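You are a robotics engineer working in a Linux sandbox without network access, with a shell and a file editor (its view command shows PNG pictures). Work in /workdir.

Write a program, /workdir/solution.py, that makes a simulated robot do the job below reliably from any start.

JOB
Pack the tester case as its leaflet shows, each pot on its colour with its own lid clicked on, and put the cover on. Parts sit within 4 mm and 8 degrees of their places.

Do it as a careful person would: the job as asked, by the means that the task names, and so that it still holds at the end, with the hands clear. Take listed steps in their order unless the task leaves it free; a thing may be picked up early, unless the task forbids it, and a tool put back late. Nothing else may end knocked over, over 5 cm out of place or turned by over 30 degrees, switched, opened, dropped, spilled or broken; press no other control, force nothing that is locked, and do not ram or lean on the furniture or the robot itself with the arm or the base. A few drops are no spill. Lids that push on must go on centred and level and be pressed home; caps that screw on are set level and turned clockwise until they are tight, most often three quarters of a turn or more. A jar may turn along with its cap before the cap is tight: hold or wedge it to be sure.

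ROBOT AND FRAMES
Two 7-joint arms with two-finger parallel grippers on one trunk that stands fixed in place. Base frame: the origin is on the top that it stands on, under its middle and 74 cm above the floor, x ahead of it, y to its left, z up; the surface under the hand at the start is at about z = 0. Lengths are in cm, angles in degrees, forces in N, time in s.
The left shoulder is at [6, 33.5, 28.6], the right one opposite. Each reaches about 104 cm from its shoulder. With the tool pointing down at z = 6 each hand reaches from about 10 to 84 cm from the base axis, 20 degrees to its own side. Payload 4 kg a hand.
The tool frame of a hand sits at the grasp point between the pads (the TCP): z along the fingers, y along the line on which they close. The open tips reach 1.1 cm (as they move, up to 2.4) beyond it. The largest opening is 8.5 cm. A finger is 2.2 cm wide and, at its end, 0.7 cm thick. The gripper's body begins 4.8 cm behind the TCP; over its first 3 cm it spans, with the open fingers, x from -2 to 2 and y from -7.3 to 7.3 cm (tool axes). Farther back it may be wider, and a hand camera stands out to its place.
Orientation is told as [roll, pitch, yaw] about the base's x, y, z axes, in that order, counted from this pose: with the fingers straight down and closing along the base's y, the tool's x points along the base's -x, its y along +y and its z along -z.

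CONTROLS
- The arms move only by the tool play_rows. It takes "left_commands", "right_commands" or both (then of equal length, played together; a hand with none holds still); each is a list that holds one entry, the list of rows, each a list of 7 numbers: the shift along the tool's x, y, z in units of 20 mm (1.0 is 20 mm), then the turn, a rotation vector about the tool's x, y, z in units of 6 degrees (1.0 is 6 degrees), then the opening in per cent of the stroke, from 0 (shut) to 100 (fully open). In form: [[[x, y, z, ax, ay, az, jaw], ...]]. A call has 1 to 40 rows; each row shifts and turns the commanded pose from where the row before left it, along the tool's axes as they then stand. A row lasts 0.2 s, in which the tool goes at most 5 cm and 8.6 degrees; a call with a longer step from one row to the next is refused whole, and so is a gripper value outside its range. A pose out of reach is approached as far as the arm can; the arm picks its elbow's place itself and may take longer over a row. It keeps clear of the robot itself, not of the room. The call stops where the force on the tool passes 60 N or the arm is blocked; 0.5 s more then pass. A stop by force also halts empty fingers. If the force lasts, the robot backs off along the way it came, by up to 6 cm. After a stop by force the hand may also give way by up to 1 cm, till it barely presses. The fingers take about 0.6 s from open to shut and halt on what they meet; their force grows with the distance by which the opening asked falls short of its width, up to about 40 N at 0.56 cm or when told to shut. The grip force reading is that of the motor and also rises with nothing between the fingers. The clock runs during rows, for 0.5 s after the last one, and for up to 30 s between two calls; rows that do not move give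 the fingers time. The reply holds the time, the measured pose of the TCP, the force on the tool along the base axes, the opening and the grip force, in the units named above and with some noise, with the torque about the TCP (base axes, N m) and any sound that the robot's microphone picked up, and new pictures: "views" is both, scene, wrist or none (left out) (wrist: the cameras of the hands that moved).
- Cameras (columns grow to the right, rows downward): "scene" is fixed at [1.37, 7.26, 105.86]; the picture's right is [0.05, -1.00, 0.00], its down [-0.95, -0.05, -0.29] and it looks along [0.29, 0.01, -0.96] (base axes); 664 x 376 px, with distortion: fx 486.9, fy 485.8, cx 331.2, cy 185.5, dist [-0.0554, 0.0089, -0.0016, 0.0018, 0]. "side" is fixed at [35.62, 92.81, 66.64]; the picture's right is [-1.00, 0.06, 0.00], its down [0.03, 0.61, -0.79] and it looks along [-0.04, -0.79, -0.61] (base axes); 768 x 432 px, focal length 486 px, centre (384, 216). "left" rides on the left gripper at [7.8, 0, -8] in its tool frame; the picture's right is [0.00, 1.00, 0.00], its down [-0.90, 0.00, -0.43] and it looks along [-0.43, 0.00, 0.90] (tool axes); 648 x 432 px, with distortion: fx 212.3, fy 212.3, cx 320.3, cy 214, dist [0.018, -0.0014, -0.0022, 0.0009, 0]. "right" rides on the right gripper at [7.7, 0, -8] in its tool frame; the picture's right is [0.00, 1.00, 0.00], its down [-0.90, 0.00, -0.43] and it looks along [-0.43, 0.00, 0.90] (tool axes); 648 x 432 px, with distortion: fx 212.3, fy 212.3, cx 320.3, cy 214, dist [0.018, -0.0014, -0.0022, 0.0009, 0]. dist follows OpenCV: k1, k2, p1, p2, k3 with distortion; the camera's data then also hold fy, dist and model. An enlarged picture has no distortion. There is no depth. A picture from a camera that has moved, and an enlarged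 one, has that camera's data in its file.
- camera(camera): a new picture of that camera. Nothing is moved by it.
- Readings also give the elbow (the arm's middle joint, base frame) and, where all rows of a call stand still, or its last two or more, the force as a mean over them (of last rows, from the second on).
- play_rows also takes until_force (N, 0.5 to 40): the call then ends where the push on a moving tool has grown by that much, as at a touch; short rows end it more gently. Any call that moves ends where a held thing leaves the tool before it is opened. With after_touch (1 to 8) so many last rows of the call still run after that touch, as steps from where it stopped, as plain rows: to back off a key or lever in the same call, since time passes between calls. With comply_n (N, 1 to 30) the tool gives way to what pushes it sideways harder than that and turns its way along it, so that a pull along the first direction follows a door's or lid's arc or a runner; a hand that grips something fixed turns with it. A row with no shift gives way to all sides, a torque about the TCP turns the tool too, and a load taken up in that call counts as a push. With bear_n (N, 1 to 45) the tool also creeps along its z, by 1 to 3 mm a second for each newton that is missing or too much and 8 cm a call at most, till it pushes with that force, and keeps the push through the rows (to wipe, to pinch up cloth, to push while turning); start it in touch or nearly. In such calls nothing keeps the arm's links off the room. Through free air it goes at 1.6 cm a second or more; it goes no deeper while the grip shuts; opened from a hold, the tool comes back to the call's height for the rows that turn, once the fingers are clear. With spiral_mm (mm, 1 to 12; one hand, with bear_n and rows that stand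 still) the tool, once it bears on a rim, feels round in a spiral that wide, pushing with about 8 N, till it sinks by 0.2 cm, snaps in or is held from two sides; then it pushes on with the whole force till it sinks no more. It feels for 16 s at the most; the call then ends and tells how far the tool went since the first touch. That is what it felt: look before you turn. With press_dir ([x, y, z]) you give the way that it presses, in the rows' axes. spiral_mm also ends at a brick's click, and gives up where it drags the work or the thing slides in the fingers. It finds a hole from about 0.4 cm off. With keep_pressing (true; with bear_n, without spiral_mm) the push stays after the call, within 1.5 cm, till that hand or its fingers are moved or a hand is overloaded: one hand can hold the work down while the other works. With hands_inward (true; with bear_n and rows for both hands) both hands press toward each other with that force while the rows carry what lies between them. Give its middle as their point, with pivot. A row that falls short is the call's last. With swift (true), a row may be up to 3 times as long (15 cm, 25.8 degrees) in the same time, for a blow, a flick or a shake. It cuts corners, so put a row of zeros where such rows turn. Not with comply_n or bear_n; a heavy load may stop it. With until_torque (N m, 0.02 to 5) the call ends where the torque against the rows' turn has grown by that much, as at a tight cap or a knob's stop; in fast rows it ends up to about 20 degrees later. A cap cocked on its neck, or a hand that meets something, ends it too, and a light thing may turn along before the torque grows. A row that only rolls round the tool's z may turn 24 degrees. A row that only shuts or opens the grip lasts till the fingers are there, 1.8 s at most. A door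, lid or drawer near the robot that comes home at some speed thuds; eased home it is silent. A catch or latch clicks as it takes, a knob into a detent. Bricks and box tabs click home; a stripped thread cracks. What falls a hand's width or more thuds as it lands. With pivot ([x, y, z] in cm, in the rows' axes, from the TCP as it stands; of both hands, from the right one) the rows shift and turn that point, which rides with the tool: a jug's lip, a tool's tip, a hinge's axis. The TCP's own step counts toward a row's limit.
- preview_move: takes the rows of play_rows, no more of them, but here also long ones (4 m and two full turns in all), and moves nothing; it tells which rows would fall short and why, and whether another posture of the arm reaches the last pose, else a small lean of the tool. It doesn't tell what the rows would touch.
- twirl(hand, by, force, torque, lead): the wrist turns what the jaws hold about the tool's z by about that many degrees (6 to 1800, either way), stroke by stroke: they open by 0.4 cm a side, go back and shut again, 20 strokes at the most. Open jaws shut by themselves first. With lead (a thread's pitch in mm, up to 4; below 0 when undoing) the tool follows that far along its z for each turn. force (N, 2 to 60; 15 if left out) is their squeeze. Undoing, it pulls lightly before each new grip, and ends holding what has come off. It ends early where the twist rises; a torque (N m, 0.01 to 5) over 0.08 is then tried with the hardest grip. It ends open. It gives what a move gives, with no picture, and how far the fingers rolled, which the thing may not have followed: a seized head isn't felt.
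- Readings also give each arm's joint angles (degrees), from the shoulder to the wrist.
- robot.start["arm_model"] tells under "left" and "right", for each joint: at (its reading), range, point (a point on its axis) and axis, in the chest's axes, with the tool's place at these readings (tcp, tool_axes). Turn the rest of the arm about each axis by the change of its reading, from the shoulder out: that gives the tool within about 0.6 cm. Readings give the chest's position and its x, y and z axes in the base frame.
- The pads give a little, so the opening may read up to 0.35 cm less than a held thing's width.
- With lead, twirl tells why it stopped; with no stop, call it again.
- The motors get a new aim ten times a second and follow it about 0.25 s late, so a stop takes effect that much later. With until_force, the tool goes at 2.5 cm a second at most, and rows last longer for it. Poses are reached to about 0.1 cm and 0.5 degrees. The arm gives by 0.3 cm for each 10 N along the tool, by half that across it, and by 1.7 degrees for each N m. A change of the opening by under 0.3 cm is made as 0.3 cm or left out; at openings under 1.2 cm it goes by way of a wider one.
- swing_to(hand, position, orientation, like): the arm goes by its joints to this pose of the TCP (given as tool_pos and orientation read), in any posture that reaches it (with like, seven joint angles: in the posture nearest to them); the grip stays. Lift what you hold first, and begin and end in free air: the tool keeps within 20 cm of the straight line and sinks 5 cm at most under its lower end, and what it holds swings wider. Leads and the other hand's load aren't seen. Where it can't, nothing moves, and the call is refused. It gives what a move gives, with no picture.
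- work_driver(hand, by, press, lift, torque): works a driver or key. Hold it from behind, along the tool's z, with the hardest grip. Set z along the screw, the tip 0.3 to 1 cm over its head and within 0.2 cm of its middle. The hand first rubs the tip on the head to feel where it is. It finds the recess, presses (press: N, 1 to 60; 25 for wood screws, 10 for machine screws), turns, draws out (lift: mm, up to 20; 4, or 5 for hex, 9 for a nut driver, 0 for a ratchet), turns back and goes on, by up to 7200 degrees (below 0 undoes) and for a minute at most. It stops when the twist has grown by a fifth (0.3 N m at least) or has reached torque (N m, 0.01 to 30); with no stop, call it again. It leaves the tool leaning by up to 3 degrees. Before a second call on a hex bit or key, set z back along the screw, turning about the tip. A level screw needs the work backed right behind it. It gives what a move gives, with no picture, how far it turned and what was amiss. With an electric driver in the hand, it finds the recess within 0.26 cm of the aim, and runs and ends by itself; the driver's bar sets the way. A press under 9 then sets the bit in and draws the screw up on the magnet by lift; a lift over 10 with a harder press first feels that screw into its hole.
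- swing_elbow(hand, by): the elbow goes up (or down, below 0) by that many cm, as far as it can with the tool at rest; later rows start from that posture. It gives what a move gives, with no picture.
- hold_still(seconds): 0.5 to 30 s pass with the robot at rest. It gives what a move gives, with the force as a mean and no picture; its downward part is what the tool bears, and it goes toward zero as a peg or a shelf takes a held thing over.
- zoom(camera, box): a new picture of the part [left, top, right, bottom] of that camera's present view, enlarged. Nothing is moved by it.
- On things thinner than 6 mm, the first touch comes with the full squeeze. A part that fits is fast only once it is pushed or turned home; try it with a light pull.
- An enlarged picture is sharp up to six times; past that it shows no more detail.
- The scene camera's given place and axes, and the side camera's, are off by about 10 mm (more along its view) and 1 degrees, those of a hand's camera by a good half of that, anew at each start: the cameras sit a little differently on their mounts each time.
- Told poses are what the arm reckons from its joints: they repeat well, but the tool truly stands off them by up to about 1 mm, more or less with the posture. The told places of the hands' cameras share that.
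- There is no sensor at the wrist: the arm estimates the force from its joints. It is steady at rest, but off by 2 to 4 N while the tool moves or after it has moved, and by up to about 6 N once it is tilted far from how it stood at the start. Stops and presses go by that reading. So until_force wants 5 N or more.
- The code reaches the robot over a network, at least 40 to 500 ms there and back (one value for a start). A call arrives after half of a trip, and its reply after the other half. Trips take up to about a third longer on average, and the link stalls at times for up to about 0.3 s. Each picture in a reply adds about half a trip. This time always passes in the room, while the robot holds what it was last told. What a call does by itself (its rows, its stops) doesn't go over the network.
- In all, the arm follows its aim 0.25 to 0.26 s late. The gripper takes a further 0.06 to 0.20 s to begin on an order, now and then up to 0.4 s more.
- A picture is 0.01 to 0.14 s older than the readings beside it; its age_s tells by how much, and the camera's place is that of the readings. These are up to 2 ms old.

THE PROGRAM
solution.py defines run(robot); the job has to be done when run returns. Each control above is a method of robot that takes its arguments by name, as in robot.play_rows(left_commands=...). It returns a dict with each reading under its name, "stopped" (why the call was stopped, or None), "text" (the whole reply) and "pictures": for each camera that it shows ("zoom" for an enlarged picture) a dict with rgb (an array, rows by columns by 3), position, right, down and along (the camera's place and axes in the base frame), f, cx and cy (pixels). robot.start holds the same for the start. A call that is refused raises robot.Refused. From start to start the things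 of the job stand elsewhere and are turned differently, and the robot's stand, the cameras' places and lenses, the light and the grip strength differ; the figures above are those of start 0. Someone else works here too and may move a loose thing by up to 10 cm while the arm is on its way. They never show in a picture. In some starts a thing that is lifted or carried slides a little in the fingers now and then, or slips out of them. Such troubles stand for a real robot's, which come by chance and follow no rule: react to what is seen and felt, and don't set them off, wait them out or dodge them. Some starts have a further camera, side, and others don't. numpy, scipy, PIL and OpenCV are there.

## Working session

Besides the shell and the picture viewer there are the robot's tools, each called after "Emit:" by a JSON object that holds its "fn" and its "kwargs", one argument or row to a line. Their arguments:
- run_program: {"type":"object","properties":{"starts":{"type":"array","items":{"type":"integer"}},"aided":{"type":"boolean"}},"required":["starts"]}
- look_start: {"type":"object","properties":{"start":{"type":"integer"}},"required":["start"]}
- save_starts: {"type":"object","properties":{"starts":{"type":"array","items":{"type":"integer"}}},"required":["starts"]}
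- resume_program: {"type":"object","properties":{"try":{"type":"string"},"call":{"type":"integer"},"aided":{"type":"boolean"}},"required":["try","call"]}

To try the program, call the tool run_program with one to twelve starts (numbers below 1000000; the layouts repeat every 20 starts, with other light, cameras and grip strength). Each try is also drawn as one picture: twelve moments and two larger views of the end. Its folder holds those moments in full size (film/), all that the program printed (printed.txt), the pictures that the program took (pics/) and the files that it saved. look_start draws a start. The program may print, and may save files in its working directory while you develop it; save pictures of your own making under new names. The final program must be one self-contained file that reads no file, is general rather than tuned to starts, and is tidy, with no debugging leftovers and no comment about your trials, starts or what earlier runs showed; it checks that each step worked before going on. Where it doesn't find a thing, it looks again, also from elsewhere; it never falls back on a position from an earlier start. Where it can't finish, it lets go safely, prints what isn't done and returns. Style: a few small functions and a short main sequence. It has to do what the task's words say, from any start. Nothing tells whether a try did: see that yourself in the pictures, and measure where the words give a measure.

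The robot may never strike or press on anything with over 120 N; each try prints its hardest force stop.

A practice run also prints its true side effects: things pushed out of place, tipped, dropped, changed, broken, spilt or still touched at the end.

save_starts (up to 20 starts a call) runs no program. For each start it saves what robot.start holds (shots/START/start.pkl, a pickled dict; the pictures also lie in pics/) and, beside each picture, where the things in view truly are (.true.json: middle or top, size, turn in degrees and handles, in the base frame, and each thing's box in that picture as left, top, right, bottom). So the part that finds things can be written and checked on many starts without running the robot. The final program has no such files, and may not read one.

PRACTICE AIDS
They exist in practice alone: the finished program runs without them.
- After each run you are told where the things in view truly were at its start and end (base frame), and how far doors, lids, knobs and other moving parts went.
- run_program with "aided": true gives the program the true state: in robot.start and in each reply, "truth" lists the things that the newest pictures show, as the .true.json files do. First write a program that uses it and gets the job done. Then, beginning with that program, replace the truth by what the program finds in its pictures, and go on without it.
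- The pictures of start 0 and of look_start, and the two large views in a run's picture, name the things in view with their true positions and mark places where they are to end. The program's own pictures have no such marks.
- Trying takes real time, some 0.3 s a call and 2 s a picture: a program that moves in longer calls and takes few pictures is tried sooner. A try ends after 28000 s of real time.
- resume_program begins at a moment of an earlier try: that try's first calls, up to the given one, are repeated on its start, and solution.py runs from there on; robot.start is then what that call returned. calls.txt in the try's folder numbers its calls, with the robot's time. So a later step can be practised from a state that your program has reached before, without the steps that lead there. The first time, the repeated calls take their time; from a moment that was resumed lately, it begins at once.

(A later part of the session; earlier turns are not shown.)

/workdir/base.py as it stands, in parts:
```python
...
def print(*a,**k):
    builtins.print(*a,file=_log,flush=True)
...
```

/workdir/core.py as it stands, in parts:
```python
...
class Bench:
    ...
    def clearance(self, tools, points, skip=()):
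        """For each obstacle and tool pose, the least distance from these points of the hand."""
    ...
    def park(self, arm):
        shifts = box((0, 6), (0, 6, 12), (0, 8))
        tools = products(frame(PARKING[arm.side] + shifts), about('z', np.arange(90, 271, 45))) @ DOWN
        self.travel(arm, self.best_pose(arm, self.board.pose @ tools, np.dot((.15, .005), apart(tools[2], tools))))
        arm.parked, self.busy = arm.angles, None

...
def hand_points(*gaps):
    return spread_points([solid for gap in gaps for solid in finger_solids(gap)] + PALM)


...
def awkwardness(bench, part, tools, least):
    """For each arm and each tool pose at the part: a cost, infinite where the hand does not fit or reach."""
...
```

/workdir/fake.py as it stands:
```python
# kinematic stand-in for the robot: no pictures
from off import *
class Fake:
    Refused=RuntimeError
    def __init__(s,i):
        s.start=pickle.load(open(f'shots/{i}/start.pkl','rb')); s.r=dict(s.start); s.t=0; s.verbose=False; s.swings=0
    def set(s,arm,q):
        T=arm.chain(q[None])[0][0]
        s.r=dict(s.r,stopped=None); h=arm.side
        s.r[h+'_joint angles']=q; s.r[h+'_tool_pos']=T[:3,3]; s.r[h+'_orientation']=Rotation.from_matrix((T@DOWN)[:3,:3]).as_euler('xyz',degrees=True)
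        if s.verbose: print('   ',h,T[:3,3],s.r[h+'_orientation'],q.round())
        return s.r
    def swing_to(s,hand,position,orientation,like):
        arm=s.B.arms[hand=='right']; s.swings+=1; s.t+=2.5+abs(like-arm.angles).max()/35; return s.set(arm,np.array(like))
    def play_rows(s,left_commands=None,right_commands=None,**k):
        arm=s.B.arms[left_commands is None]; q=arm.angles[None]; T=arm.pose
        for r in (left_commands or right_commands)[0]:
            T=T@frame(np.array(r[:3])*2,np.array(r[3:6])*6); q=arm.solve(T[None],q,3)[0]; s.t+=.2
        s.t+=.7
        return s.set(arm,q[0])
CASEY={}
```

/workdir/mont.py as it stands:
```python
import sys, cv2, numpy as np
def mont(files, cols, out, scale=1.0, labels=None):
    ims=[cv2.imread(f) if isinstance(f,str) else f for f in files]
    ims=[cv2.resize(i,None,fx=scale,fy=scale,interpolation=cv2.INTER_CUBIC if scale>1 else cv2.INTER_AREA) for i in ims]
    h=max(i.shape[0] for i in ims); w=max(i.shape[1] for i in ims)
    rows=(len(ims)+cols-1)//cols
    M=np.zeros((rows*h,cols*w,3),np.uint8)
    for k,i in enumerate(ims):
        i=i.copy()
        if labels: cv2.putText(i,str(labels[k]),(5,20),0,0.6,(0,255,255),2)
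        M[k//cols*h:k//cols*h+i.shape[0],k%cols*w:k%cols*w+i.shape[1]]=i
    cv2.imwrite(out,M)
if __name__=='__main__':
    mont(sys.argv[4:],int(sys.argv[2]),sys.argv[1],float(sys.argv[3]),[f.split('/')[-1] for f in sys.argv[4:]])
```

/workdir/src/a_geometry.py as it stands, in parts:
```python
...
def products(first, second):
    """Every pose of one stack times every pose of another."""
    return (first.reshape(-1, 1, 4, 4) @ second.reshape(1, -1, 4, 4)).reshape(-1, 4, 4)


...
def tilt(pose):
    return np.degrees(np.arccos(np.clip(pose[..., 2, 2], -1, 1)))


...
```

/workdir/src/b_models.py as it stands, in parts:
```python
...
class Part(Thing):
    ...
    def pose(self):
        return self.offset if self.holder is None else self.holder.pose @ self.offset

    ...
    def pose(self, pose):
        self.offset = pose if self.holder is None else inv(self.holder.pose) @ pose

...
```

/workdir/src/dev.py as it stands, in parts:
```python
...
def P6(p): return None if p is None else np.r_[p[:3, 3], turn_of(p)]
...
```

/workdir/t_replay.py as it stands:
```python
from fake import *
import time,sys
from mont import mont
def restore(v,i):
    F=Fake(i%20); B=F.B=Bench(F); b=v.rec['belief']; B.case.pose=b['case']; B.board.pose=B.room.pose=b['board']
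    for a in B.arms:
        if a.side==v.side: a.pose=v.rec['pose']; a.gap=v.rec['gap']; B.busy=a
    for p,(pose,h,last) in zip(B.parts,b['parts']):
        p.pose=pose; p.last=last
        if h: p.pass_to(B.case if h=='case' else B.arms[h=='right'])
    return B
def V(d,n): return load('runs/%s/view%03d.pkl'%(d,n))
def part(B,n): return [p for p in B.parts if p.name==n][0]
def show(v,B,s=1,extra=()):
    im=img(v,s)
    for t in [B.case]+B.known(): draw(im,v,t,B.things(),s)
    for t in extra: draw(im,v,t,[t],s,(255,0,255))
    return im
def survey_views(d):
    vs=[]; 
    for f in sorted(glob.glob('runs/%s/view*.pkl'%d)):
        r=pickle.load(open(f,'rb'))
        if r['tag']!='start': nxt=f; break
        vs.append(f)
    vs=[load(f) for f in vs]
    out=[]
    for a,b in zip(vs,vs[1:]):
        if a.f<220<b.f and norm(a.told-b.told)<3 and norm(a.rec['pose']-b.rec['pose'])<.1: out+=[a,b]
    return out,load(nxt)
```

Emit:
{"fn": "run_program", "kwargs": {
  "starts": [46,23,27,39,35,38],
  "aided": true
}}

```text
start 46: the program ran to its end; ended at 1134 s after 451 calls; force stops 0; side effects: none; picture: runs/017_start46/film.png
truly, at the start (base frame, cm): red tester middle [24.9, -31.3, 1.8], turned 3.0 degrees; orange tester middle [13.2, -11.3, 2.0], turned 143.0 degrees; yellow tester middle [27.2, -18.5, 2.9], turned -130.0 degrees; green tester middle [19.1, -3.1, 2.5], turned 96.0 degrees; blue tester middle [33.9, -2.8, 2.9], turned 157.0 degrees; purple tester middle [19.1, -18.7, 2.4], turned -172.0 degrees; mini roller middle [45.7, 10.1, 3.4], turned -100.0 degrees; mini brush middle [47.0, 32.0, 1.5], turned -94.0 degrees; mini roller middle [51.4, 5.7, 3.4], turned -125.0 degrees; mini brush middle [50.7, 26.8, 1.5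], turned -93.0 degrees; swatch book middle [48.1, 51.4, 1.6], turned 118.0 degrees; case cover middle [31.7, 44.3, 5.0], turned -90.0 degrees; red lid middle [33.1, -25.9, 1.5], turned -54.0 degrees; orange lid middle [49.2, -9.6, 1.5], turned 7.0 degrees; yellow lid middle [48.7, -3.7, 1.5], turned -90.0 degrees; green lid middle [36.6, -10.0, 1.5], turned -145.0 degrees
truly, at the end (base frame, cm): red tester middle [38.6, 23.7, 3.9], turned 114.0 degrees; orange tester middle [38.5, 18.3, 3.9], turned -5.0 degrees; yellow tester middle [38.6, 12.9, 3.9], turned 85.0 degrees; green tester middle [33.2, 23.7, 3.9], turned 90.0 degrees; blue tester middle [33.2, 18.3, 3.9], turned -78.0 degrees; purple tester middle [33.2, 12.9, 3.9], turned 5.0 degrees; mini roller middle [38.6, 7.2, 4.4], turned -119.0 degrees; mini brush middle [24.1, 21.0, 3.9], turned -90.0 degrees; mini roller middle [33.2, 7.2, 4.4], turned -169.0 degrees; mini brush middle [24.1, 10.0, 3.9], turned -91.0 degrees; swatch book middle [28.2, 15.5, 4.0], turned -90.0 degrees; case cover middle [31.9, 15.4, 6.0], turned -90.0 degrees; red lid middle [38.6, 23.7, 5.7], turned 117.0 degrees; orange lid middle [38.5, 18.3, 5.7], turned 44.0 degrees; yellow lid middle [38.6, 12.9, 5.7], turned 140.0 degrees; green lid middle [33.2, 23.7, 5.7], turned 35.0 degrees
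orange pot: the fingers did not close on it
The case is packed and covered.

start 23: the program ran to its end; ended at 1563 s after 640 calls; force stops 0; side effects: none; picture: runs/017_start23/film.png
truly, at the start (base frame, cm): red tester middle [29.6, -15.5, 2.9], turned -62.0 degrees; orange tester middle [22.4, -15.9, 2.9], turned -17.0 degrees; yellow tester middle [29.5, -31.6, 2.9], turned -84.0 degrees; green tester middle [22.3, -25.8, 2.9], turned 154.0 degrees; blue tester middle [32.7, -5.0, 2.9], turned -2.0 degrees; purple tester middle [19.0, -8.2, 2.4], turned 97.0 degrees; mini roller middle [48.0, 31.1, 3.4], turned -92.0 degrees; mini brush middle [46.2, 19.0, 1.5], turned -100.0 degrees; mini roller middle [48.9, -3.0, 3.4], turned 118.0 degrees; mini brush middle [50.7, 21.8, 1.5], turned -93.0 degrees; swatch book middle [48.2, 40.3, 1.6], turned -93.0 degrees; case cover middle [27.7, 41.0, 5.0], turned 50.0 degrees; red lid middle [42.5, -29.8, 1.5], turned -109.0 degrees; orange lid middle [36.3, -32.8, 1.3], turned 106.0 degrees; yellow lid middle [48.7, -8.7, 1.5], turned -90.0 degrees; green lid middle [40.0, -19.8, 1.5], turned 94.0 degrees
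truly, at the end (base frame, cm): red tester middle [38.6, 18.6, 3.9], turned 168.0 degrees; orange tester middle [38.6, 13.1, 3.9], turned -1.0 degrees; yellow tester middle [38.6, 7.7, 3.9], turned -162.0 degrees; green tester middle [33.2, 18.6, 3.9], turned -26.0 degrees; blue tester middle [33.2, 13.2, 3.9], turned 39.0 degrees; purple tester middle [33.2, 7.8, 3.9], turned -87.0 degrees; mini roller middle [33.1, 2.0, 4.4], turned -85.0 degrees; mini brush middle [24.1, 15.8, 3.9], turned -90.0 degrees; mini roller middle [38.5, 2.0, 4.4], turned -78.0 degrees; mini brush middle [24.0, 4.9, 3.9], turned -90.0 degrees; swatch book middle [28.2, 10.4, 4.0], turned -90.0 degrees; case cover middle [31.8, 10.3, 6.0], turned -90.0 degrees; red lid middle [38.6, 18.6, 5.7], turned 69.0 degrees; orange lid middle [38.6, 13.1, 5.7], turned 134.0 degrees; yellow lid middle [38.6, 7.7, 5.7], turned -27.0 degrees; green lid middle [33.2, 18.6, 5.7], turned 85.0 degrees
orange lid: it has slipped out
roller: it is not to be seen
roller: it is not to be seen
roller: it is not to be seen
roller: it is not to be seen
The case is packed and covered.

start 27: the program ran to its end; ended at 982 s after 432 calls; force stops 0; side effects: none; picture: runs/017_start27/film.png
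truly, at the start (base frame, cm): red tester middle [29.4, -10.8, 2.9], turned 42.0 degrees; orange tester middle [12.6, 12.8, 2.0], turned -111.0 degrees; yellow tester middle [13.3, -24.3, 2.0], turned -4.0 degrees; green tester middle [22.6, -11.5, 2.9], turned -62.0 degrees; blue tester middle [34.2, -3.9, 2.9], turned -75.0 degrees; purple tester middle [10.3, 2.1, 2.0], turned 100.0 degrees; mini roller middle [46.7, 16.4, 3.4], turned -156.0 degrees; mini brush middle [45.7, 26.8, 1.5], turned -88.0 degrees; mini roller middle [47.1, 8.2, 3.4], turned -46.0 degrees; mini brush middle [50.6, 34.7, 1.5], turned -96.0 degrees; swatch book middle [49.0, 51.0, 1.6], turned -76.0 degrees; case cover middle [28.3, 46.7, 5.0], turned -124.0 degrees; red lid middle [40.6, -24.2, 1.5], turned -94.0 degrees; orange lid middle [49.0, -27.6, 1.4], turned -165.0 degrees; yellow lid middle [51.3, 0.8, 1.5], turned -10.0 degrees; green lid middle [39.6, -11.8, 1.5], turned -107.0 degrees
truly, at the end (base frame, cm): red tester middle [38.5, 23.6, 3.9], turned -88.0 degrees; orange tester middle [38.5, 18.2, 3.9], turned -147.0 degrees; yellow tester middle [38.5, 12.8, 3.9], turned -177.0 degrees; green tester middle [33.1, 23.6, 3.9], turned 77.0 degrees; blue tester middle [33.0, 18.2, 3.9], turned -56.0 degrees; purple tester middle [33.2, 12.8, 3.9], turned -56.0 degrees; mini roller middle [38.5, 7.1, 4.4], turned -168.0 degrees; mini brush middle [24.0, 9.9, 3.9], turned -90.0 degrees; mini roller middle [33.1, 7.1, 4.4], turned -72.0 degrees; mini brush middle [24.0, 20.9, 3.9], turned -90.0 degrees; swatch book middle [28.1, 15.4, 4.0], turned -90.0 degrees; case cover middle [31.7, 15.4, 6.0], turned -90.0 degrees; red lid middle [38.5, 23.6, 5.7], turned -153.0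 degrees; orange lid middle [38.5, 18.2, 5.7], turned 50.0 degrees; yellow lid middle [38.5, 12.8, 5.7], turned -49.0 degrees; green lid middle [33.1, 23.6, 5.7], turned -56.0 degrees
purple pot: it found no way there; nothing moved
The case is packed and covered.

start 39: the program ran to its end; ended at 455 s after 218 calls; force stops 0; side effects: none; picture: runs/017_start39/film.png
truly, at the start (base frame, cm): red tester middle [6.6, -22.5, 2.0], turned 99.0 degrees; orange tester middle [26.0, -10.4, 2.9], turned 93.0 degrees; yellow tester middle [28.9, -31.8, 1.8], turned -7.0 degrees; green tester middle [14.5, -6.8, 2.0], turned -6.0 degrees; blue tester middle [35.7, -2.9, 2.9], turned -176.0 degrees; purple tester middle [19.0, -17.8, 2.4], turned -158.0 degrees; mini roller middle [50.4, 11.5, 3.4], turned -153.0 degrees; mini brush middle [45.7, 26.8, 1.5], turned -88.0 degrees; mini roller middle [49.4, 18.7, 3.4], turned -109.0 degrees; mini brush middle [50.7, 26.8, 1.5], turned -93.0 degrees; swatch book middle [48.2, 45.3, 1.6], turned -93.0 degrees; case cover middle [31.5, 49.0, 5.0], turned 171.0 degrees; red lid middle [43.5, -28.0, 1.2], turned 150.0 degrees; orange lid middle [39.9, -21.5, 1.5], turned 82.0 degrees; yellow lid middle [46.8, 4.7, 1.5], turned -30.0 degrees; green lid middle [51.3, -26.1, 1.5], turned -110.0 degrees
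truly, at the end (base frame, cm): red tester middle [38.4, 23.5, 3.9], turned -107.0 degrees; orange tester middle [38.4, 18.1, 3.9], turned 66.0 degrees; yellow tester middle [29.2, -18.7, 2.7], turned -30.0 degrees; green tester middle [14.5, -6.8, 2.0], turned -6.0 degrees; blue tester middle [35.7, -2.9, 2.9], turned -176.0 degrees; purple tester middle [19.0, -17.8, 2.4], turned -158.0 degrees; mini roller middle [50.4, 11.5, 3.4], turned -153.0 degrees; mini brush middle [45.7, 26.8, 1.5], turned -88.0 degrees; mini roller middle [49.4, 18.7, 3.4], turned -109.0 degrees; mini brush middle [50.7, 26.8, 1.5], turned -93.0 degrees; swatch book middle [48.2, 45.3, 1.6], turned -93.0 degrees; case cover middle [31.5, 49.0, 5.0], turned 171.0 degrees; red lid middle [43.5, -28.0, 1.2], turned 150.0 degrees; orange lid middle [39.9, -21.5, 1.5], turned 82.0 degrees; yellow lid middle [46.8, 4.7, 1.5], turned -30.0 degrees; green lid middle [51.3, -26.1, 1.5], turned -110.0 degrees
Not done: yellow pot, green pot, blue pot, purple pot, red lid, orange lid, yellow lid, green lid, blue lid, purple lid, roller, roller, swatch book, brush, brush, cover

start 35: the program ran to its end; ended at 1046 s after 443 calls; force stops 0; side effects: none; picture: runs/017_start35/film.png
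truly, at the start (base frame, cm): red tester middle [30.7, -45.5, 2.9], turned -5.0 degrees; orange tester middle [6.0, -10.5, 2.0], turned -33.0 degrees; yellow tester middle [30.6, -38.1, 2.9], turned 81.0 degrees; green tester middle [22.3, -40.3, 2.9], turned 133.0 degrees; blue tester middle [35.7, -26.1, 2.9], turned -72.0 degrees; purple tester middle [5.3, -23.1, 2.0], turned 148.0 degrees; mini roller middle [51.6, -7.4, 3.4], turned -143.0 degrees; mini brush middle [45.7, 6.8, 1.5], turned -88.0 degrees; mini roller middle [49.1, -18.7, 3.4], turned -94.0 degrees; mini brush middle [50.7, 6.8, 1.5], turned -93.0 degrees; swatch book middle [48.2, 25.3, 1.6], turned -93.0 degrees; case cover middle [27.2, 33.1, 4.8], turned 106.0 degrees; red lid middle [38.2, -45.6, 1.5], turned 178.0 degrees; orange lid middle [47.8, -43.1, 1.5], turned 53.0 degrees; yellow lid middle [51.0, -24.1, 1.5], turned -3.0 degrees; green lid middle [42.7, -35.0, 1.5], turned 140.0 degrees
truly, at the end (base frame, cm): red tester middle [38.7, 3.9, 3.9], turned 147.0 degrees; orange tester middle [38.6, -1.6, 3.9], turned -111.0 degrees; yellow tester middle [38.4, -6.9, 3.9], turned 17.0 degrees; green tester middle [33.3, 4.0, 3.9], turned -66.0 degrees; blue tester middle [33.2, -1.4, 3.9], turned -109.0 degrees; purple tester middle [33.0, -6.8, 3.9], turned 153.0 degrees; mini roller middle [38.3, -12.7, 4.4], turned 180.0 degrees; mini brush middle [23.9, -9.4, 3.9], turned -92.0 degrees; mini roller middle [32.9, -12.5, 4.4], turned -105.0 degrees; mini brush middle [24.1, 1.6, 3.9], turned -92.0 degrees; swatch book middle [28.0, -4.0, 4.0], turned -91.0 degrees; case cover middle [31.7, -4.2, 6.0], turned -92.0 degrees; red lid middle [38.7, 3.9, 5.7], turned -32.0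 degrees; orange lid middle [38.6, -1.6, 5.7], turned 51.0 degrees; yellow lid middle [38.4, -6.9, 5.7], turned -29.0 degrees; green lid middle [33.3, 4.0, 5.7], turned 2.0 degrees
green lid: the right hand did not get through: stopped in row 3 (right hand): the held thing left the tool; the commanded pose is now the measured one
The case is packed and covered.

start 38: the program ran to its end; ended at 481 s after 193 calls; force stops 0; side effects: none; picture: runs/017_start38/film.png
truly, at the start (base frame, cm): red tester middle [18.7, -41.6, 2.9], turned -116.0 degrees; orange tester middle [-2.7, -21.9, 2.0], turned 150.0 degrees; yellow tester middle [27.4, -28.4, 2.9], turned 78.0 degrees; green tester middle [-1.1, -11.1, 2.0], turned 25.0 degrees; blue tester middle [29.0, -20.2, 2.9], turned -160.0 degrees; purple tester middle [8.3, -9.9, 2.0], turned -76.0 degrees; mini roller middle [45.1, 0.7, 3.4], turned -125.0 degrees; mini brush middle [41.3, 15.6, 1.5], turned 94.0 degrees; mini roller middle [34.6, 16.7, 3.4], turned -64.0 degrees; mini brush middle [46.5, 16.4, 1.5], turned 96.0 degrees; swatch book middle [43.3, 38.0, 1.6], turned -78.0 degrees; case cover middle [26.9, 35.9, 5.0], turned -92.0 degrees; red lid middle [37.0, -31.4, 1.5], turned 119.0 degrees; orange lid middle [43.7, -34.7, 1.5], turned -90.0 degrees; yellow lid middle [42.8, -15.3, 1.5], turned 60.0 degrees; green lid middle [38.1, -42.0, 1.5], turned -137.0 degrees
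truly, at the end (base frame, cm): red tester middle [33.5, 8.5, 3.9], turned 119.0 degrees; orange tester middle [-2.6, -21.8, 2.0], turned 150.0 degrees; yellow tester middle [27.4, -28.4, 2.9], turned 78.0 degrees; green tester middle [-1.1, -11.1, 2.0], turned 25.0 degrees; blue tester middle [29.0, -20.2, 2.9], turned -160.0 degrees; purple tester middle [8.3, -9.9, 2.0], turned -76.0 degrees; mini roller middle [45.1, 0.7, 3.4], turned -125.0 degrees; mini brush middle [41.3, 15.6, 1.5], turned 94.0 degrees; mini roller middle [34.6, 16.7, 3.4], turned -64.0 degrees; mini brush middle [46.5, 16.4, 1.5], turned 96.0 degrees; swatch book middle [43.3, 38.0, 1.6], turned -78.0 degrees; case cover middle [26.9, 35.9, 5.0], turned -92.0 degrees; red lid middle [37.0, -31.4, 1.5], turned 119.0 degrees; orange lid middle [43.7, -34.7, 1.5], turned -90.0 degrees; yellow lid middle [42.8, -15.3, 1.5], turned 60.0 degrees; green lid middle [38.1, -42.0, 1.5], turned -137.0 degrees
orange pot: it is not to be seen
orange pot: it is not to be seen
orange pot: the right hand has no free way
orange pot: the right hand has no free way
orange pot: it is no longer there
orange pot: the right hand has no free way
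orange pot: the right hand has no free way
orange pot: the right hand has no free way
Not done: orange pot, yellow pot, green pot, blue pot, purple pot, red lid, orange lid, yellow lid, green lid, blue lid, purple lid, roller, roller, swatch book, brush, brush, cover
```

```bash
cd /workdir; grep -E "^PART|proud|check|pressed|TROUBLE|SLID|lost|found|spiral from" runs/017_start39/log.txt | sed -n '/PART yellow/,$p' | cut -c1-190 | head -60
```

```text
PART yellow pot 0 [ 28.83 -31.87   1.96  74.59  65.7  -74.59]
PART yellow pot 1 None
   found yellow pot 1.4 [ 28.8  -31.88   1.84] tilt 90.0 moved 0.12 TRUE-err [-0.1  -0.08  0.04] tilt 90/90
   found yellow pot 1.2 [ 28.86 -31.9    1.81] tilt 90.0 moved 0.07 TRUE-err [-0.04 -0.1   0.01] tilt 90/90
   proud 0.13 hold [  0.05   0.01   1.5  -11.67 -88.    11.88] [ 0.9  54.41  0.39] case [31.62 15.33  0.02  0.    0.    0.09] [ 0.84 80.46  1.  ]
PART yellow pot 2 [ 29.25 -18.57   2.83  93.54  38.75 -79.82]
   found yellow pot 1.26 [ 29.07 -18.53   2.73] tilt 90.0 moved 0.21 TRUE-err [-0.03 -0.03  0.03] tilt 90/90
   proud 0.13 hold [  0.15   0.05   1.57 -23.7  -86.57  23.71] [ 0.76 53.66  0.41] case [31.62 15.33  0.02  0.    0.    0.09] [ 0.84 80.46  1.  ]
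PART yellow pot 3 [ 29.19 -18.71   2.83  94.75  25.61 -69.11]
   found yellow pot 1.31 [ 28.91 -18.6    2.72] tilt 90.0 moved 0.32 TRUE-err [-0.09 -0.1   0.02] tilt 90/90
   proud 0.14 hold [  0.03   0.03   1.45 -30.05 -84.95  30.15] [ 0.89 53.46  0.45] case [31.62 15.33  0.02  0.    0.    0.09] [ 0.84 80.46  1.  ]
PART yellow pot 4 [ 29.19 -18.72   2.84  94.27  12.77 -58.08]
   found yellow pot 1.25 [ 29.19 -18.72   2.74] tilt 90.0 moved 0.10 TRUE-err [-0.01 -0.02  0.04] tilt 90/90
   proud 0.16 hold [  0.05   0.02   1.52 -45.19 -79.89  45.9 ] [ 0.91 55.81  0.47] case [31.62 15.33  0.02  0.    0.    0.09] [ 0.84 80.46  1.  ]
PART yellow pot 5 [ 29.25 -18.63   2.86  93.37  -0.34 -46.65]
   found yellow pot 1.29 [ 29.27 -18.67   2.78] tilt 90.0 moved 0.09 TRUE-err [-0.03 -0.07  0.08] tilt 90/90
   proud 0.17 hold [  0.02   0.05   1.54 -44.93 -79.76  46.75] [ 0.91 55.63  0.47] case [31.62 15.33  0.02  0.    0.    0.09] [ 0.84 80.46  1.  ]
PART yellow pot 6 [ 29.24 -18.68   2.87  93.68  -0.02 -46.88]
   found yellow pot 1.29 [ 29.18 -18.66   2.74] tilt 90.0 moved 0.14 TRUE-err [-0.02 -0.06  0.04] tilt 90/90
   proud 0.12 hold [ -0.03   0.01   1.51 -44.22 -80.6   44.85] [ 0.88 55.17  0.46] case [31.62 15.33  0.02  0.    0.    0.09] [ 0.84 80.46  1.  ]
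PART yellow pot 7 [ 29.09 -18.65   2.82  93.6   -0.29 -46.63]
   found yellow pot 1.3 [ 29.08 -18.69   2.72] tilt 90.0 moved 0.11 TRUE-err [-0.02 -0.09  0.02] tilt 90/90
   proud 0.12 hold [  0.06  -0.02   1.51 -46.1  -79.76  47.05] [ 0.91 53.79  0.48] case [31.62 15.33  0.02  0.    0.    0.09] [ 0.84 80.46  1.  ]
```

```bash
cd /workdir && grep -E "^PART|proud|check|pressed|TROUBLE|SLID|lost|found|spiral from|missing" runs/017_start38/log.txt | cut -c1-190 | head -90
```

```text
   found red pot 1.22 [ 18.65 -41.78   2.89] tilt 2.0  TRUE-err [-0.05 -0.18 -0.01] tilt 2/0
   found yellow pot 1.33 [ 27.33 -28.41   3.02] tilt 0.0  TRUE-err [-0.07 -0.01  0.12] tilt 0/0
   found green pot 1.38 [ -1.15 -11.14   2.09] tilt 0.0  TRUE-err [-0.05 -0.04  0.09] tilt 0/0
   found blue pot 1.25 [ 28.97 -20.22   2.98] tilt 0.0  TRUE-err [-0.03 -0.02  0.08] tilt 0/0
   found purple pot 1.5 [ 8.31 -9.88  2.08] tilt 0.0  TRUE-err [0.01 0.02 0.08] tilt 0/0
   found red lid 1.82 [ 36.93 -31.42   1.57] tilt 0.0  TRUE-err [-0.07 -0.02  0.07] tilt 0/0
   found orange lid 1.78 [ 43.63 -34.72   1.52] tilt 0.0  TRUE-err [-0.07 -0.02  0.02] tilt 0/0
   found yellow lid 1.81 [ 42.75 -15.33   1.5 ] tilt 0.0  TRUE-err [-0.05 -0.03  0.  ] tilt 0/0
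   found green lid 1.76 [ 38.02 -42.02   1.62] tilt 2.0  TRUE-err [-0.08 -0.02  0.12] tilt 2/0
   found blue lid 1.7 [ 36.56 -21.22   1.51] tilt 0.0  
   found purple lid 1.79 [ 31.34 -38.03   1.57] tilt 0.0  
   found roller 1.28 [34.63 16.67  3.45] tilt 0.0  TRUE-err [ 0.03 -0.03  0.05] tilt 0/0
   found roller 1.39 [45.1   0.65  3.38] tilt 0.0  TRUE-err [ 0.   -0.05 -0.02] tilt 0/0
   found swatch book 1.75 [43.38 37.96  1.7 ] tilt 3.0  TRUE-err [ 0.08 -0.04  0.1 ] tilt 3/0
   found brush 1.47 [41.32 15.69  1.53] tilt 0.0  TRUE-err [0.02 0.09 0.03] tilt 0/0
   found brush 1.35 [46.52 16.31  1.68] tilt 4.0  TRUE-err [ 0.02 -0.09  0.18] tilt 4/0
   found cover 1.63 [26.92 35.92  4.91] tilt 1.0  TRUE-err [ 0.02  0.02 -0.09] tilt 1/0
   look 359.7s missing ['orange pot']
PART red pot 0 [  18.65  -41.78    2.89   -1.44   -2.58 -155.87]
   found red pot 1.52 [ 18.61 -41.61   2.93] tilt 1.0 moved 0.18 TRUE-err [-0.09 -0.01  0.03] tilt 1/0
   look 3.6s missing ['orange pot']
   proud 0.01 hold [   0.69    0.07    2.48  -75.52 -131.49   21.09] [ 0.91 58.03  0.69] case [26.63  0.36  0.03  0.    0.   -0.14] [ 0.81 57.39  0.96]
   check red pot 1.49 0.89 [ 6.68  8.14  4.05 -0.35  0.15 89.93] [6.8 8.2 3.9] [ 0.82 58.01  0.97]
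PART orange pot 0 None
   look 9.6s missing ['orange pot']
   look 2.1s missing ['orange pot']
   look 1.4s missing ['orange pot']
   look 3.6s missing ['orange pot']
   look 5.4s missing ['orange pot']
TROUBLE it is not to be seen
PART orange pot 1 None
   look 9.2s missing ['orange pot']
   look 3.2s missing ['orange pot']
   look 1.2s missing ['orange pot']
   look 2.8s missing ['orange pot']
   look 4.6s missing ['orange pot']
TROUBLE it is not to be seen
PART orange pot 2 None
   look 9.5s missing ['orange pot']
   found orange pot 0.98 [ -2.86 -21.88   2.  ] tilt 0.0  TRUE-err [-0.16  0.02  0.  ] tilt 0/0
   look 3.3s missing []
   found orange pot 1.42 [ -2.62 -21.9    2.01] tilt 0.0 moved 0.24 TRUE-err [0.08 0.   0.01] tilt 0/0
   look 1.2s missing []
TROUBLE the right hand has no free way
PART orange pot 3 None
   found orange pot 1.36 [ -2.68 -21.91   2.02] tilt 0.0 moved 0.06 TRUE-err [ 0.02 -0.01  0.02] tilt 0/0
   look 2.7s missing []
   found orange pot 1.45 [ -2.61 -21.87   2.01] tilt 0.0 moved 0.08 TRUE-err [0.09 0.03 0.01] tilt 0/0
   look 0.9s missing []
TROUBLE the right hand has no free way
PART orange pot 4 None
   look 0.0s missing ['orange pot']
   look 0.0s missing ['orange pot']
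   found orange pot 0.87 [  2.03 -22.76   1.99] tilt 0.0 moved 4.73 TRUE-err [ 4.63 -0.96 -0.01] tilt 0/0
   look 7.3s missing []
   look 0.2s missing ['orange pot']
   look 1.6s missing ['orange pot']
TROUBLE it is no longer there
PART orange pot 5 None
   look 0.6s missing ['orange pot']
   found orange pot 1.32 [ -2.64 -21.75   2.04] tilt 0.0 moved 4.78 TRUE-err [-0.04  0.05  0.04] tilt 0/0
   lost swatch book
   look 4.2s missing ['swatch book']
   found orange pot 1.45 [ -2.55 -21.76   2.02] tilt 0.0 moved 0.10 TRUE-err [0.05 0.04 0.02] tilt 0/0
   look 2.0s missing ['swatch book']
TROUBLE the right hand has no free way
PART orange pot 6 None
   look 0.0s missing ['orange pot', 'swatch book']
   found orange pot 1.33 [ -2.64 -21.81   1.97] tilt 0.0 moved 0.12 TRUE-err [-0.04 -0.01 -0.03] tilt 0/0
   look 1.0s missing ['swatch book']
TROUBLE the right hand has no free way
PART orange pot 7 [ -2.64 -21.81   1.97   0.     0.    90.23]
TROUBLE the right hand has no free way
```

```bash
cd /workdir && grep -nE "view|^PART" runs/017_start39/log.txt | sed -n '/PART yellow pot 3/,/PART yellow pot 5/p'; cat > tmp/p1.py <<'E'
import sys; sys.path.insert(0,'/workdir')
from t_replay import *
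d=sys.argv[1]; v=V(d,int(sys.argv[2])); i=int(d.split('start')[1]); B=restore(v,i); p=part(B,sys.argv[3])
if p.pose is None: p.pose=p.last
for a in B.arms:
    if a.side!=v.side: B.busy=a; B.park(a)
B.busy=B.arms[v.side=='right']
print(P6(p.pose), p.pose[:3,2])
goals=B.case.pose@p.seat@p.symmetries
picks, places = products(p.pose @ p.symmetries, p.grips), products(goals, p.grips)
ta,pu=awkwardness(B,p,picks,.08).reshape(2,-1,len(p.grips)),awkwardness(B,p,places,.05).reshape(2,-1,len(p.grips))
print(ta.min(1)); print(pu.min(1))
lean=180-tilt(picks); g=B.clearance(picks,hand_points(p.width,p.width+.5),[p])
g=np.where(lean<65,g.min(0),-9).reshape(-1,len(p.grips)); print(g.max(0))
lean=180-tilt(places); g=B.clearance(places,hand_points(p.width,p.width+.5),[p])
g=np.where(lean<65,g.min(0),-9).reshape(-1,len(p.grips)); print(g.max(0))
E

```

```text
180:PART yellow pot 3 [ 29.19 -18.71   2.83  94.75  25.61 -69.11]
183:  view 45 yellow pot f=435
192:  view 46 yellow pot f=212
193:  view 47 yellow pot f=708
196:  view 48 yellow pot f=212
197:  view 49 yellow pot f=704
203:PART yellow pot 4 [ 29.19 -18.72   2.84  94.27  12.77 -58.08]
207:  view 50 yellow pot f=435
216:  view 51 yellow pot f=212
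217:  view 52 yellow pot f=712
220:  view 53 yellow pot f=212
221:  view 54 yellow pot f=708
227:PART yellow pot 5 [ 29.25 -18.63   2.86  93.37  -0.34 -46.65]
```

```bash
cd /workdir && python tmp/p1.py 017_start39 50 'yellow pot'; sed -n 203,227p runs/017_start39/log.txt | cut -c1-170; python - <<'E'
import sys; sys.path.insert(0,'/workdir')
from t_replay import *
v=V('017_start39',51); B=restore(v,39); v2=V('017_start39',50); B2=restore(v2,39)
cv2.imwrite('tmp/a.png',np.vstack([show(v2,B2),show(v,B)]))
E
```

```text
[ 29.19 -18.72   2.84  94.27  12.77 -58.08] [-0.5  -0.87  0.01]
[[ inf  inf  inf  inf  inf  inf  inf  inf  inf 4.27 4.27 3.8  3.51]
 [ inf  inf  inf  inf  inf  inf  inf  inf  inf 2.07 2.07 2.96 2.68]]
[[2.49 3.06 3.06 3.72 3.71 4.43 4.44  inf 5.21  inf  inf  inf  inf]
 [2.98 3.58 3.58 4.18 4.18 4.77 4.8   inf 5.56  inf  inf  inf  inf]]
[-9.   -9.   -9.    0.47 -2.04  0.67  0.67  1.05  1.05  1.13  1.13  0.65  0.65]
[ 0.4   0.4   0.4   0.4   0.4   0.4   0.4  -0.66  0.4  -9.   -9.   -9.   -9.  ]
PART yellow pot 4 [ 29.19 -18.72   2.84  94.27  12.77 -58.08]
  [147] 328.2 play_ r n=2  [28.73, -18.44, 13.64] [6.3, -1.4, -120.7] F [1.1, 0.4, -1.8] gap 4.05  
  [148] 331.8 swing r n=0  [30.21, -19.24, 13.89] [-14.8, -0.3, -119.6] F [1.9, 1.0, -1.3] gap 4.05  
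  [149] 333.0 play_ r n=2  [30.24, -19.36, 13.29] [-15.3, -0.5, -119.6] F [-0.5, 0.8, -1.1] gap 6.64  
  view 50 yellow pot f=435
   found yellow pot 1.25 [ 29.19 -18.72   2.74] tilt 90.0 moved 0.10 TRUE-err [-0.01 -0.02  0.04] tilt 90/90
   look 2.6s missing []
  [151] 337.5 play_ r n=2  [30.28, -19.33, 13.12] [-15.3, -0.2, -120.5] F [-0.8, 2.4, -1.2] gap 5.04  
  [152] 342.0 play_ r n=7 {'until_force': 8} [29.49, -18.95, 4.22] [-15.4, -0.2, -120.4] F [-0.4, -0.2, -1.5] gap 5.04  
  [153] 343.8 play_ r n=1  [29.53, -18.93, 4.25] [-15.3, -0.1, -120.4] F [-0.5, -0.1, -1.4] gap 3.61  
  [154] 345.2 play_ r n=3  [29.54, -18.91, 11.09] [-15.3, -0.1, -120.4] F [0.7, 1.4, -1.3] gap 3.61  
  [155] 348.2 swing r n=0  [29.14, -18.64, 11.1] [-0.5, 0.3, -120.0] F [2.9, -1.1, -0.1] gap 3.61  
  [156] 349.3 play_ r n=2  [29.13, -18.68, 11.2] [0.2, 0.1, -120.0] F [0.8, -0.3, -1.6] gap 3.61  
  view 51 yellow pot f=212
  view 52 yellow pot f=712
   sight  [ 0.02 -0.   -0.01] [ 0.  2. -0.] [ 0.91 56.4   0.46] TRUE-err [-0.04 -0.06  0.15] tilt 88/90
  [159] 353.9 play_ r n=5 {'until_force': 8} [29.1, -18.73, 6.51] [0.3, -1.5, -120.0] F [2.0, 1.6, -1.5] gap 3.61  
  view 53 yellow pot f=212
  view 54 yellow pot f=708
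   sight  [ 0.02  0.01 -0.03] [ 1.  0. -0.] [ 0.91 55.81  0.47] TRUE-err [-0.07 -0.04  0.09] tilt 90/89
  [162] 359.1 play_ r n=14 {'until_force': 6} [29.19, -18.61, 4.38] [1.6, -1.5, -120.5] F [1.4, -0.7, 0.5] gap 3.61 stopped in row 13 (right hand): the force on the tool 
   proud 0.16 hold [  0.05   0.02   1.52 -45.19 -79.89  45.9 ] [ 0.91 55.81  0.47] case [31.62 15.33  0.02  0.    0.    0.09] [ 0.84 80.46  1.  ]
  [163] 360.2 play_ r n=1  [29.2, -18.6, 4.37] [1.7, -1.5, -120.5] F [1.7, -0.4, -0.2] gap 4.16  
  [164] 361.8 play_ r n=4  [29.19, -18.55, 13.36] [1.7, -1.5, -120.5] F [0.8, -0.1, -3.8] gap 4.11  
PART yellow pot 5 [ 29.25 -18.63   2.86  93.37  -0.34 -46.65]
```

View /workdir/tmp/a.png

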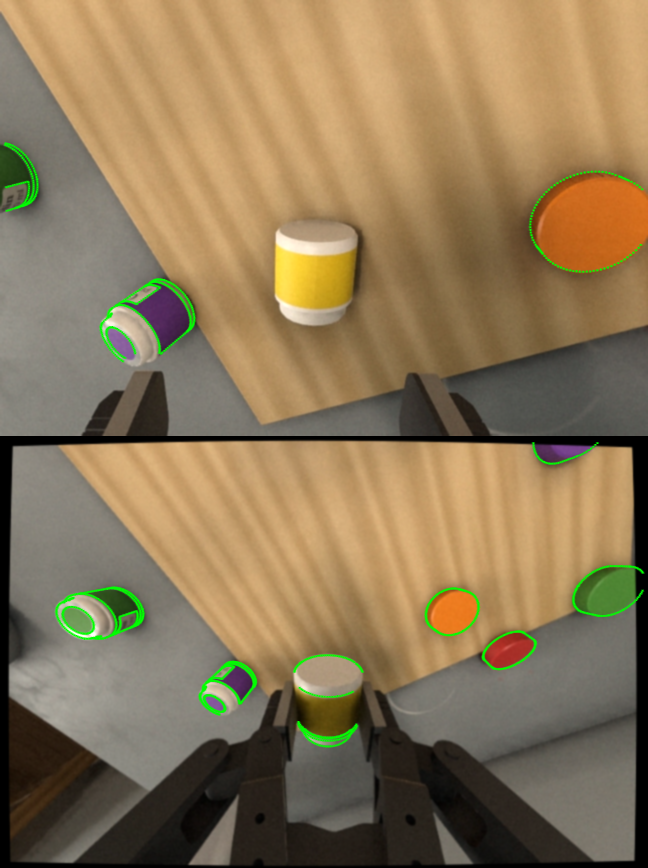

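```bash
cd /workdir && sed -n '/PART orange pot 2/,/PART orange pot 4/p' runs/017_start38/log.txt | cut -c1-170; grep -n -B8 -A12 "found no way" runs/017_start27/log.txt | cut -c1-170
```

```text
PART orange pot 2 None
  [121] 287.9 swing l n=0  [34.19, 50.29, 29.99] [0.0, 0.1, -179.9] F [0.9, 0.1, 0.5] gap 8.51  
  [122] 289.1 play_ l n=2  [34.31, 50.27, 29.99] [0.0, 0.1, 179.6] F [-0.4, 1.0, 0.9] gap 8.51  
  [123] 295.4 swing r n=0  [34.84, -26.03, 28.27] [0.0, 0.0, 110.1] F [0.6, -3.7, -1.0] gap 8.51  
  [124] 296.5 play_ r n=2  [34.85, -26.04, 28.27] [0.0, -0.1, 110.1] F [0.7, -3.7, -0.9] gap 8.51  
  view 47 orange pot f=212
  view 48 orange pot f=260
   look 9.5s missing ['orange pot']
  [127] 310.2 swing r n=0  [12.78, -16.3, 28.32] [0.2, -0.1, 109.9] F [-0.8, -3.1, -0.8] gap 8.51  
  [128] 311.4 play_ r n=2  [12.79, -16.29, 28.31] [-0.2, 0.1, 109.8] F [-0.9, -3.6, -0.9] gap 8.51  
  view 49 orange pot f=212
  view 50 orange pot f=261
   found orange pot 0.98 [ -2.86 -21.88   2.  ] tilt 0.0  TRUE-err [-0.16  0.02  0.  ] tilt 0/0
   look 3.3s missing []
  [131] 317.3 play_ r n=2  [12.76, -16.31, 29.36] [-0.2, 0.1, 109.8] F [-1.2, -2.3, -2.5] gap 8.51  
  [132] 325.3 swing r n=0  [-4.77, -20.97, 29.62] [0.0, -30.1, -25.0] F [-1.7, -2.4, -1.0] gap 8.51  
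  [133] 327.0 play_ r n=5  [-4.91, -20.93, 12.97] [0.0, -30.2, -25.1] F [-1.6, -2.1, -2.1] gap 6.63  
  view 51 orange pot f=398
   found orange pot 1.42 [ -2.62 -21.9    2.01] tilt 0.0 moved 0.24 TRUE-err [0.08 0.   0.01] tilt 0/0
   look 1.2s missing []
  [135] 330.2 play_ r n=2  [-4.48, -20.71, 13.04] [0.1, -30.1, -33.1] F [-3.5, -3.4, -0.9] gap 5.05  
  [136] 334.5 play_ r n=7 {'until_force': 8} [-3.22, -21.54, 4.39] [-0.2, -29.8, -32.9] F [-4.3, -3.5, -1.2] gap 5.05  
  [137] 336.3 play_ r n=1  [-3.23, -21.52, 4.42] [-0.2, -29.8, -32.9] F [-4.2, -3.4, -0.9] gap 3.6  
TROUBLE the right hand has no free way
  [138] 338.5 play_ r n=1 {'until_force': 8} [-3.23, -21.52, 4.42] [-0.2, -29.8, -32.9] F [-4.1, -3.4, -1.0] gap 3.6  
  [139] 339.7 play_ r n=1  [-3.23, -21.52, 4.41] [-0.2, -29.8, -32.9] F [-4.2, -3.4, -1.2] gap 4.16  
  [140] 341.2 play_ r n=4  [-4.48, -20.72, 12.98] [-0.2, -29.7, -32.9] F [-2.5, -3.7, -2.3] gap 4.16  
PART orange pot 3 None
  [141] 342.5 play_ r n=2  [-4.5, -20.72, 13.61] [-0.2, -29.8, -32.9] F [-4.3, -2.3, -4.1] gap 4.16  
  [142] 347.6 swing r n=0  [-9.64, -21.59, 18.26] [19.9, 0.0, -110.2] F [-2.8, -3.7, -1.7] gap 4.16  
  [143] 349.3 play_ r n=2  [-9.59, -21.64, 18.25] [20.0, 0.0, -110.0] F [-0.7, -3.0, -2.0] gap 8.51  
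  view 52 orange pot f=212
  view 53 orange pot f=265
   found orange pot 1.36 [ -2.68 -21.91   2.02] tilt 0.0 moved 0.06 TRUE-err [ 0.02 -0.01  0.02] tilt 0/0
   look 2.7s missing []
  [146] 358.5 swing r n=0  [-4.71, -21.12, 13.67] [-0.1, -30.1, -21.6] F [-2.5, -3.6, 0.4] gap 8.51  
  [147] 359.7 play_ r n=2  [-4.65, -21.13, 12.99] [-0.1, -30.1, -21.2] F [-3.0, -3.5, 0.0] gap 6.63  
  view 54 orange pot f=409
   found orange pot 1.45 [ -2.61 -21.87   2.01] tilt 0.0 moved 0.08 TRUE-err [0.09 0.03 0.01] tilt 0/0
   look 0.9s missing []
  [149] 362.8 play_ r n=2  [-4.65, -21.12, 12.98] [-0.1, -30.1, -20.3] F [-1.9, -2.7, 0.2] gap 5.05  
  [150] 367.1 play_ r n=6 {'until_force': 8} [-3.19, -21.59, 4.36] [-0.1, -30.1, -20.3] F [-4.3, -3.0, -1.9] gap 5.05  
  [151] 368.9 play_ r n=1  [-3.18, -21.62, 4.37] [0.4, -30.0, -20.6] F [-4.1, -2.3, -1.4] gap 3.56  
TROUBLE the right hand has no free way
  [152] 371.2 play_ r n=1 {'until_force': 8} [-3.18, -21.61, 4.37] [0.4, -30.0, -20.6] F [-4.1, -2.2, -1.3] gap 3.56  
  [153] 372.8 play_ r n=1  [-3.18, -21.61, 4.37] [0.4, -30.0, -20.6] F [-4.1, -2.0, -1.9] gap 4.03  
  [154] 374.3 play_ r n=4  [-4.58, -21.12, 12.93] [0.6, -29.7, -20.5] F [-4.0, -3.7, -3.1] gap 4.03  
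PART orange pot 4 None
203-  [146] 333.1 play_ l n=2  [12.46, 1.97, 13.14] [0.0, 30.1, -4.8] F [-0.6, 0.8, 1.3] gap 6.65  
204-  view 51 purple pot f=569
205-   found purple pot 1.54 [10.31  2.27  2.02] tilt 0.0 moved 0.14 TRUE-err [0.01 0.17 0.02] tilt 0/0
206-   look 0.7s missing []
207-  [148] 336.0 play_ l n=2  [12.5, 2.39, 13.03] [0.0, 30.0, 2.1] F [0.7, 1.3, 0.7] gap 5.04  
208-  [149] 340.4 play_ l n=8 {'until_force': 8} [10.97, 2.36, 4.44] [0.1, 30.0, 2.0] F [-0.5, 0.9, -0.3] gap 5.04  
209-  [150] 342.1 play_ l n=1  [11.01, 2.35, 4.46] [0.0, 30.0, 2.0] F [-0.4, 1.3, -0.7] gap 3.55  
210-  [151] 343.7 play_ l n=4  [11.0, 2.41, 15.76] [0.0, 30.0, 2.0] F [0.2, 0.6, -0.6] gap 3.55  
211:TROUBLE it found no way there; nothing moved
212-  [152] 346.3 swing l n=0  [25.61, -1.94, 12.25] [0.1, 29.9, 47.3] F [-1.5, -0.2, 0.8] gap 3.55  
213-  [153] 347.4 play_ l n=2  [25.57, -1.95, 12.24] [0.1, 29.9, 46.8] F [-1.2, -0.9, 0.1] gap 3.55  
214-  view 52 purple pot f=212
215-  view 53 purple pot f=998
216-   sight  [-0.02  0.22 -0.07] [-0. -0. -1.] [ 0.89 58.76  0.66] TRUE-err [-0.1   0.21  0.05] tilt 1/0
217-  [156] 352.1 play_ l n=5 {'until_force': 8} [25.59, -2.16, 7.45] [-0.7, 30.2, 46.3] F [-1.2, 0.1, 1.2] gap 3.55  
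218-  view 54 purple pot f=212
219-  view 55 purple pot f=992
220-   sight  [-0.02  0.   -0.01] [-1. -0.  1.] [ 0.91 58.79  0.65] TRUE-err [-0.05  0.19  0.06] tilt 0/1
221-  [159] 357.3 play_ l n=14 {'until_force': 6} [25.6, -2.23, 5.38] [-0.5, 30.6, 47.8] F [-0.5, 0.1, 2.6] gap 3.55 stopped in row 14 (left hand): the force on the tool 
222-   proud 0.1 hold [  -0.65    0.18    2.38 -169.3    20.77  -46.  ] [ 0.91 58.79  0.65] case [31.62 15.43 -0.02  0.    0.    0.07] [ 0.85 53.63  1.  ]
223-  [160] 359.0 play_ l n=1  [25.6, -2.23, 5.37] [-0.5, 30.6, 47.8] F [-0.5, -0.2, 2.0] gap 4.04  
```

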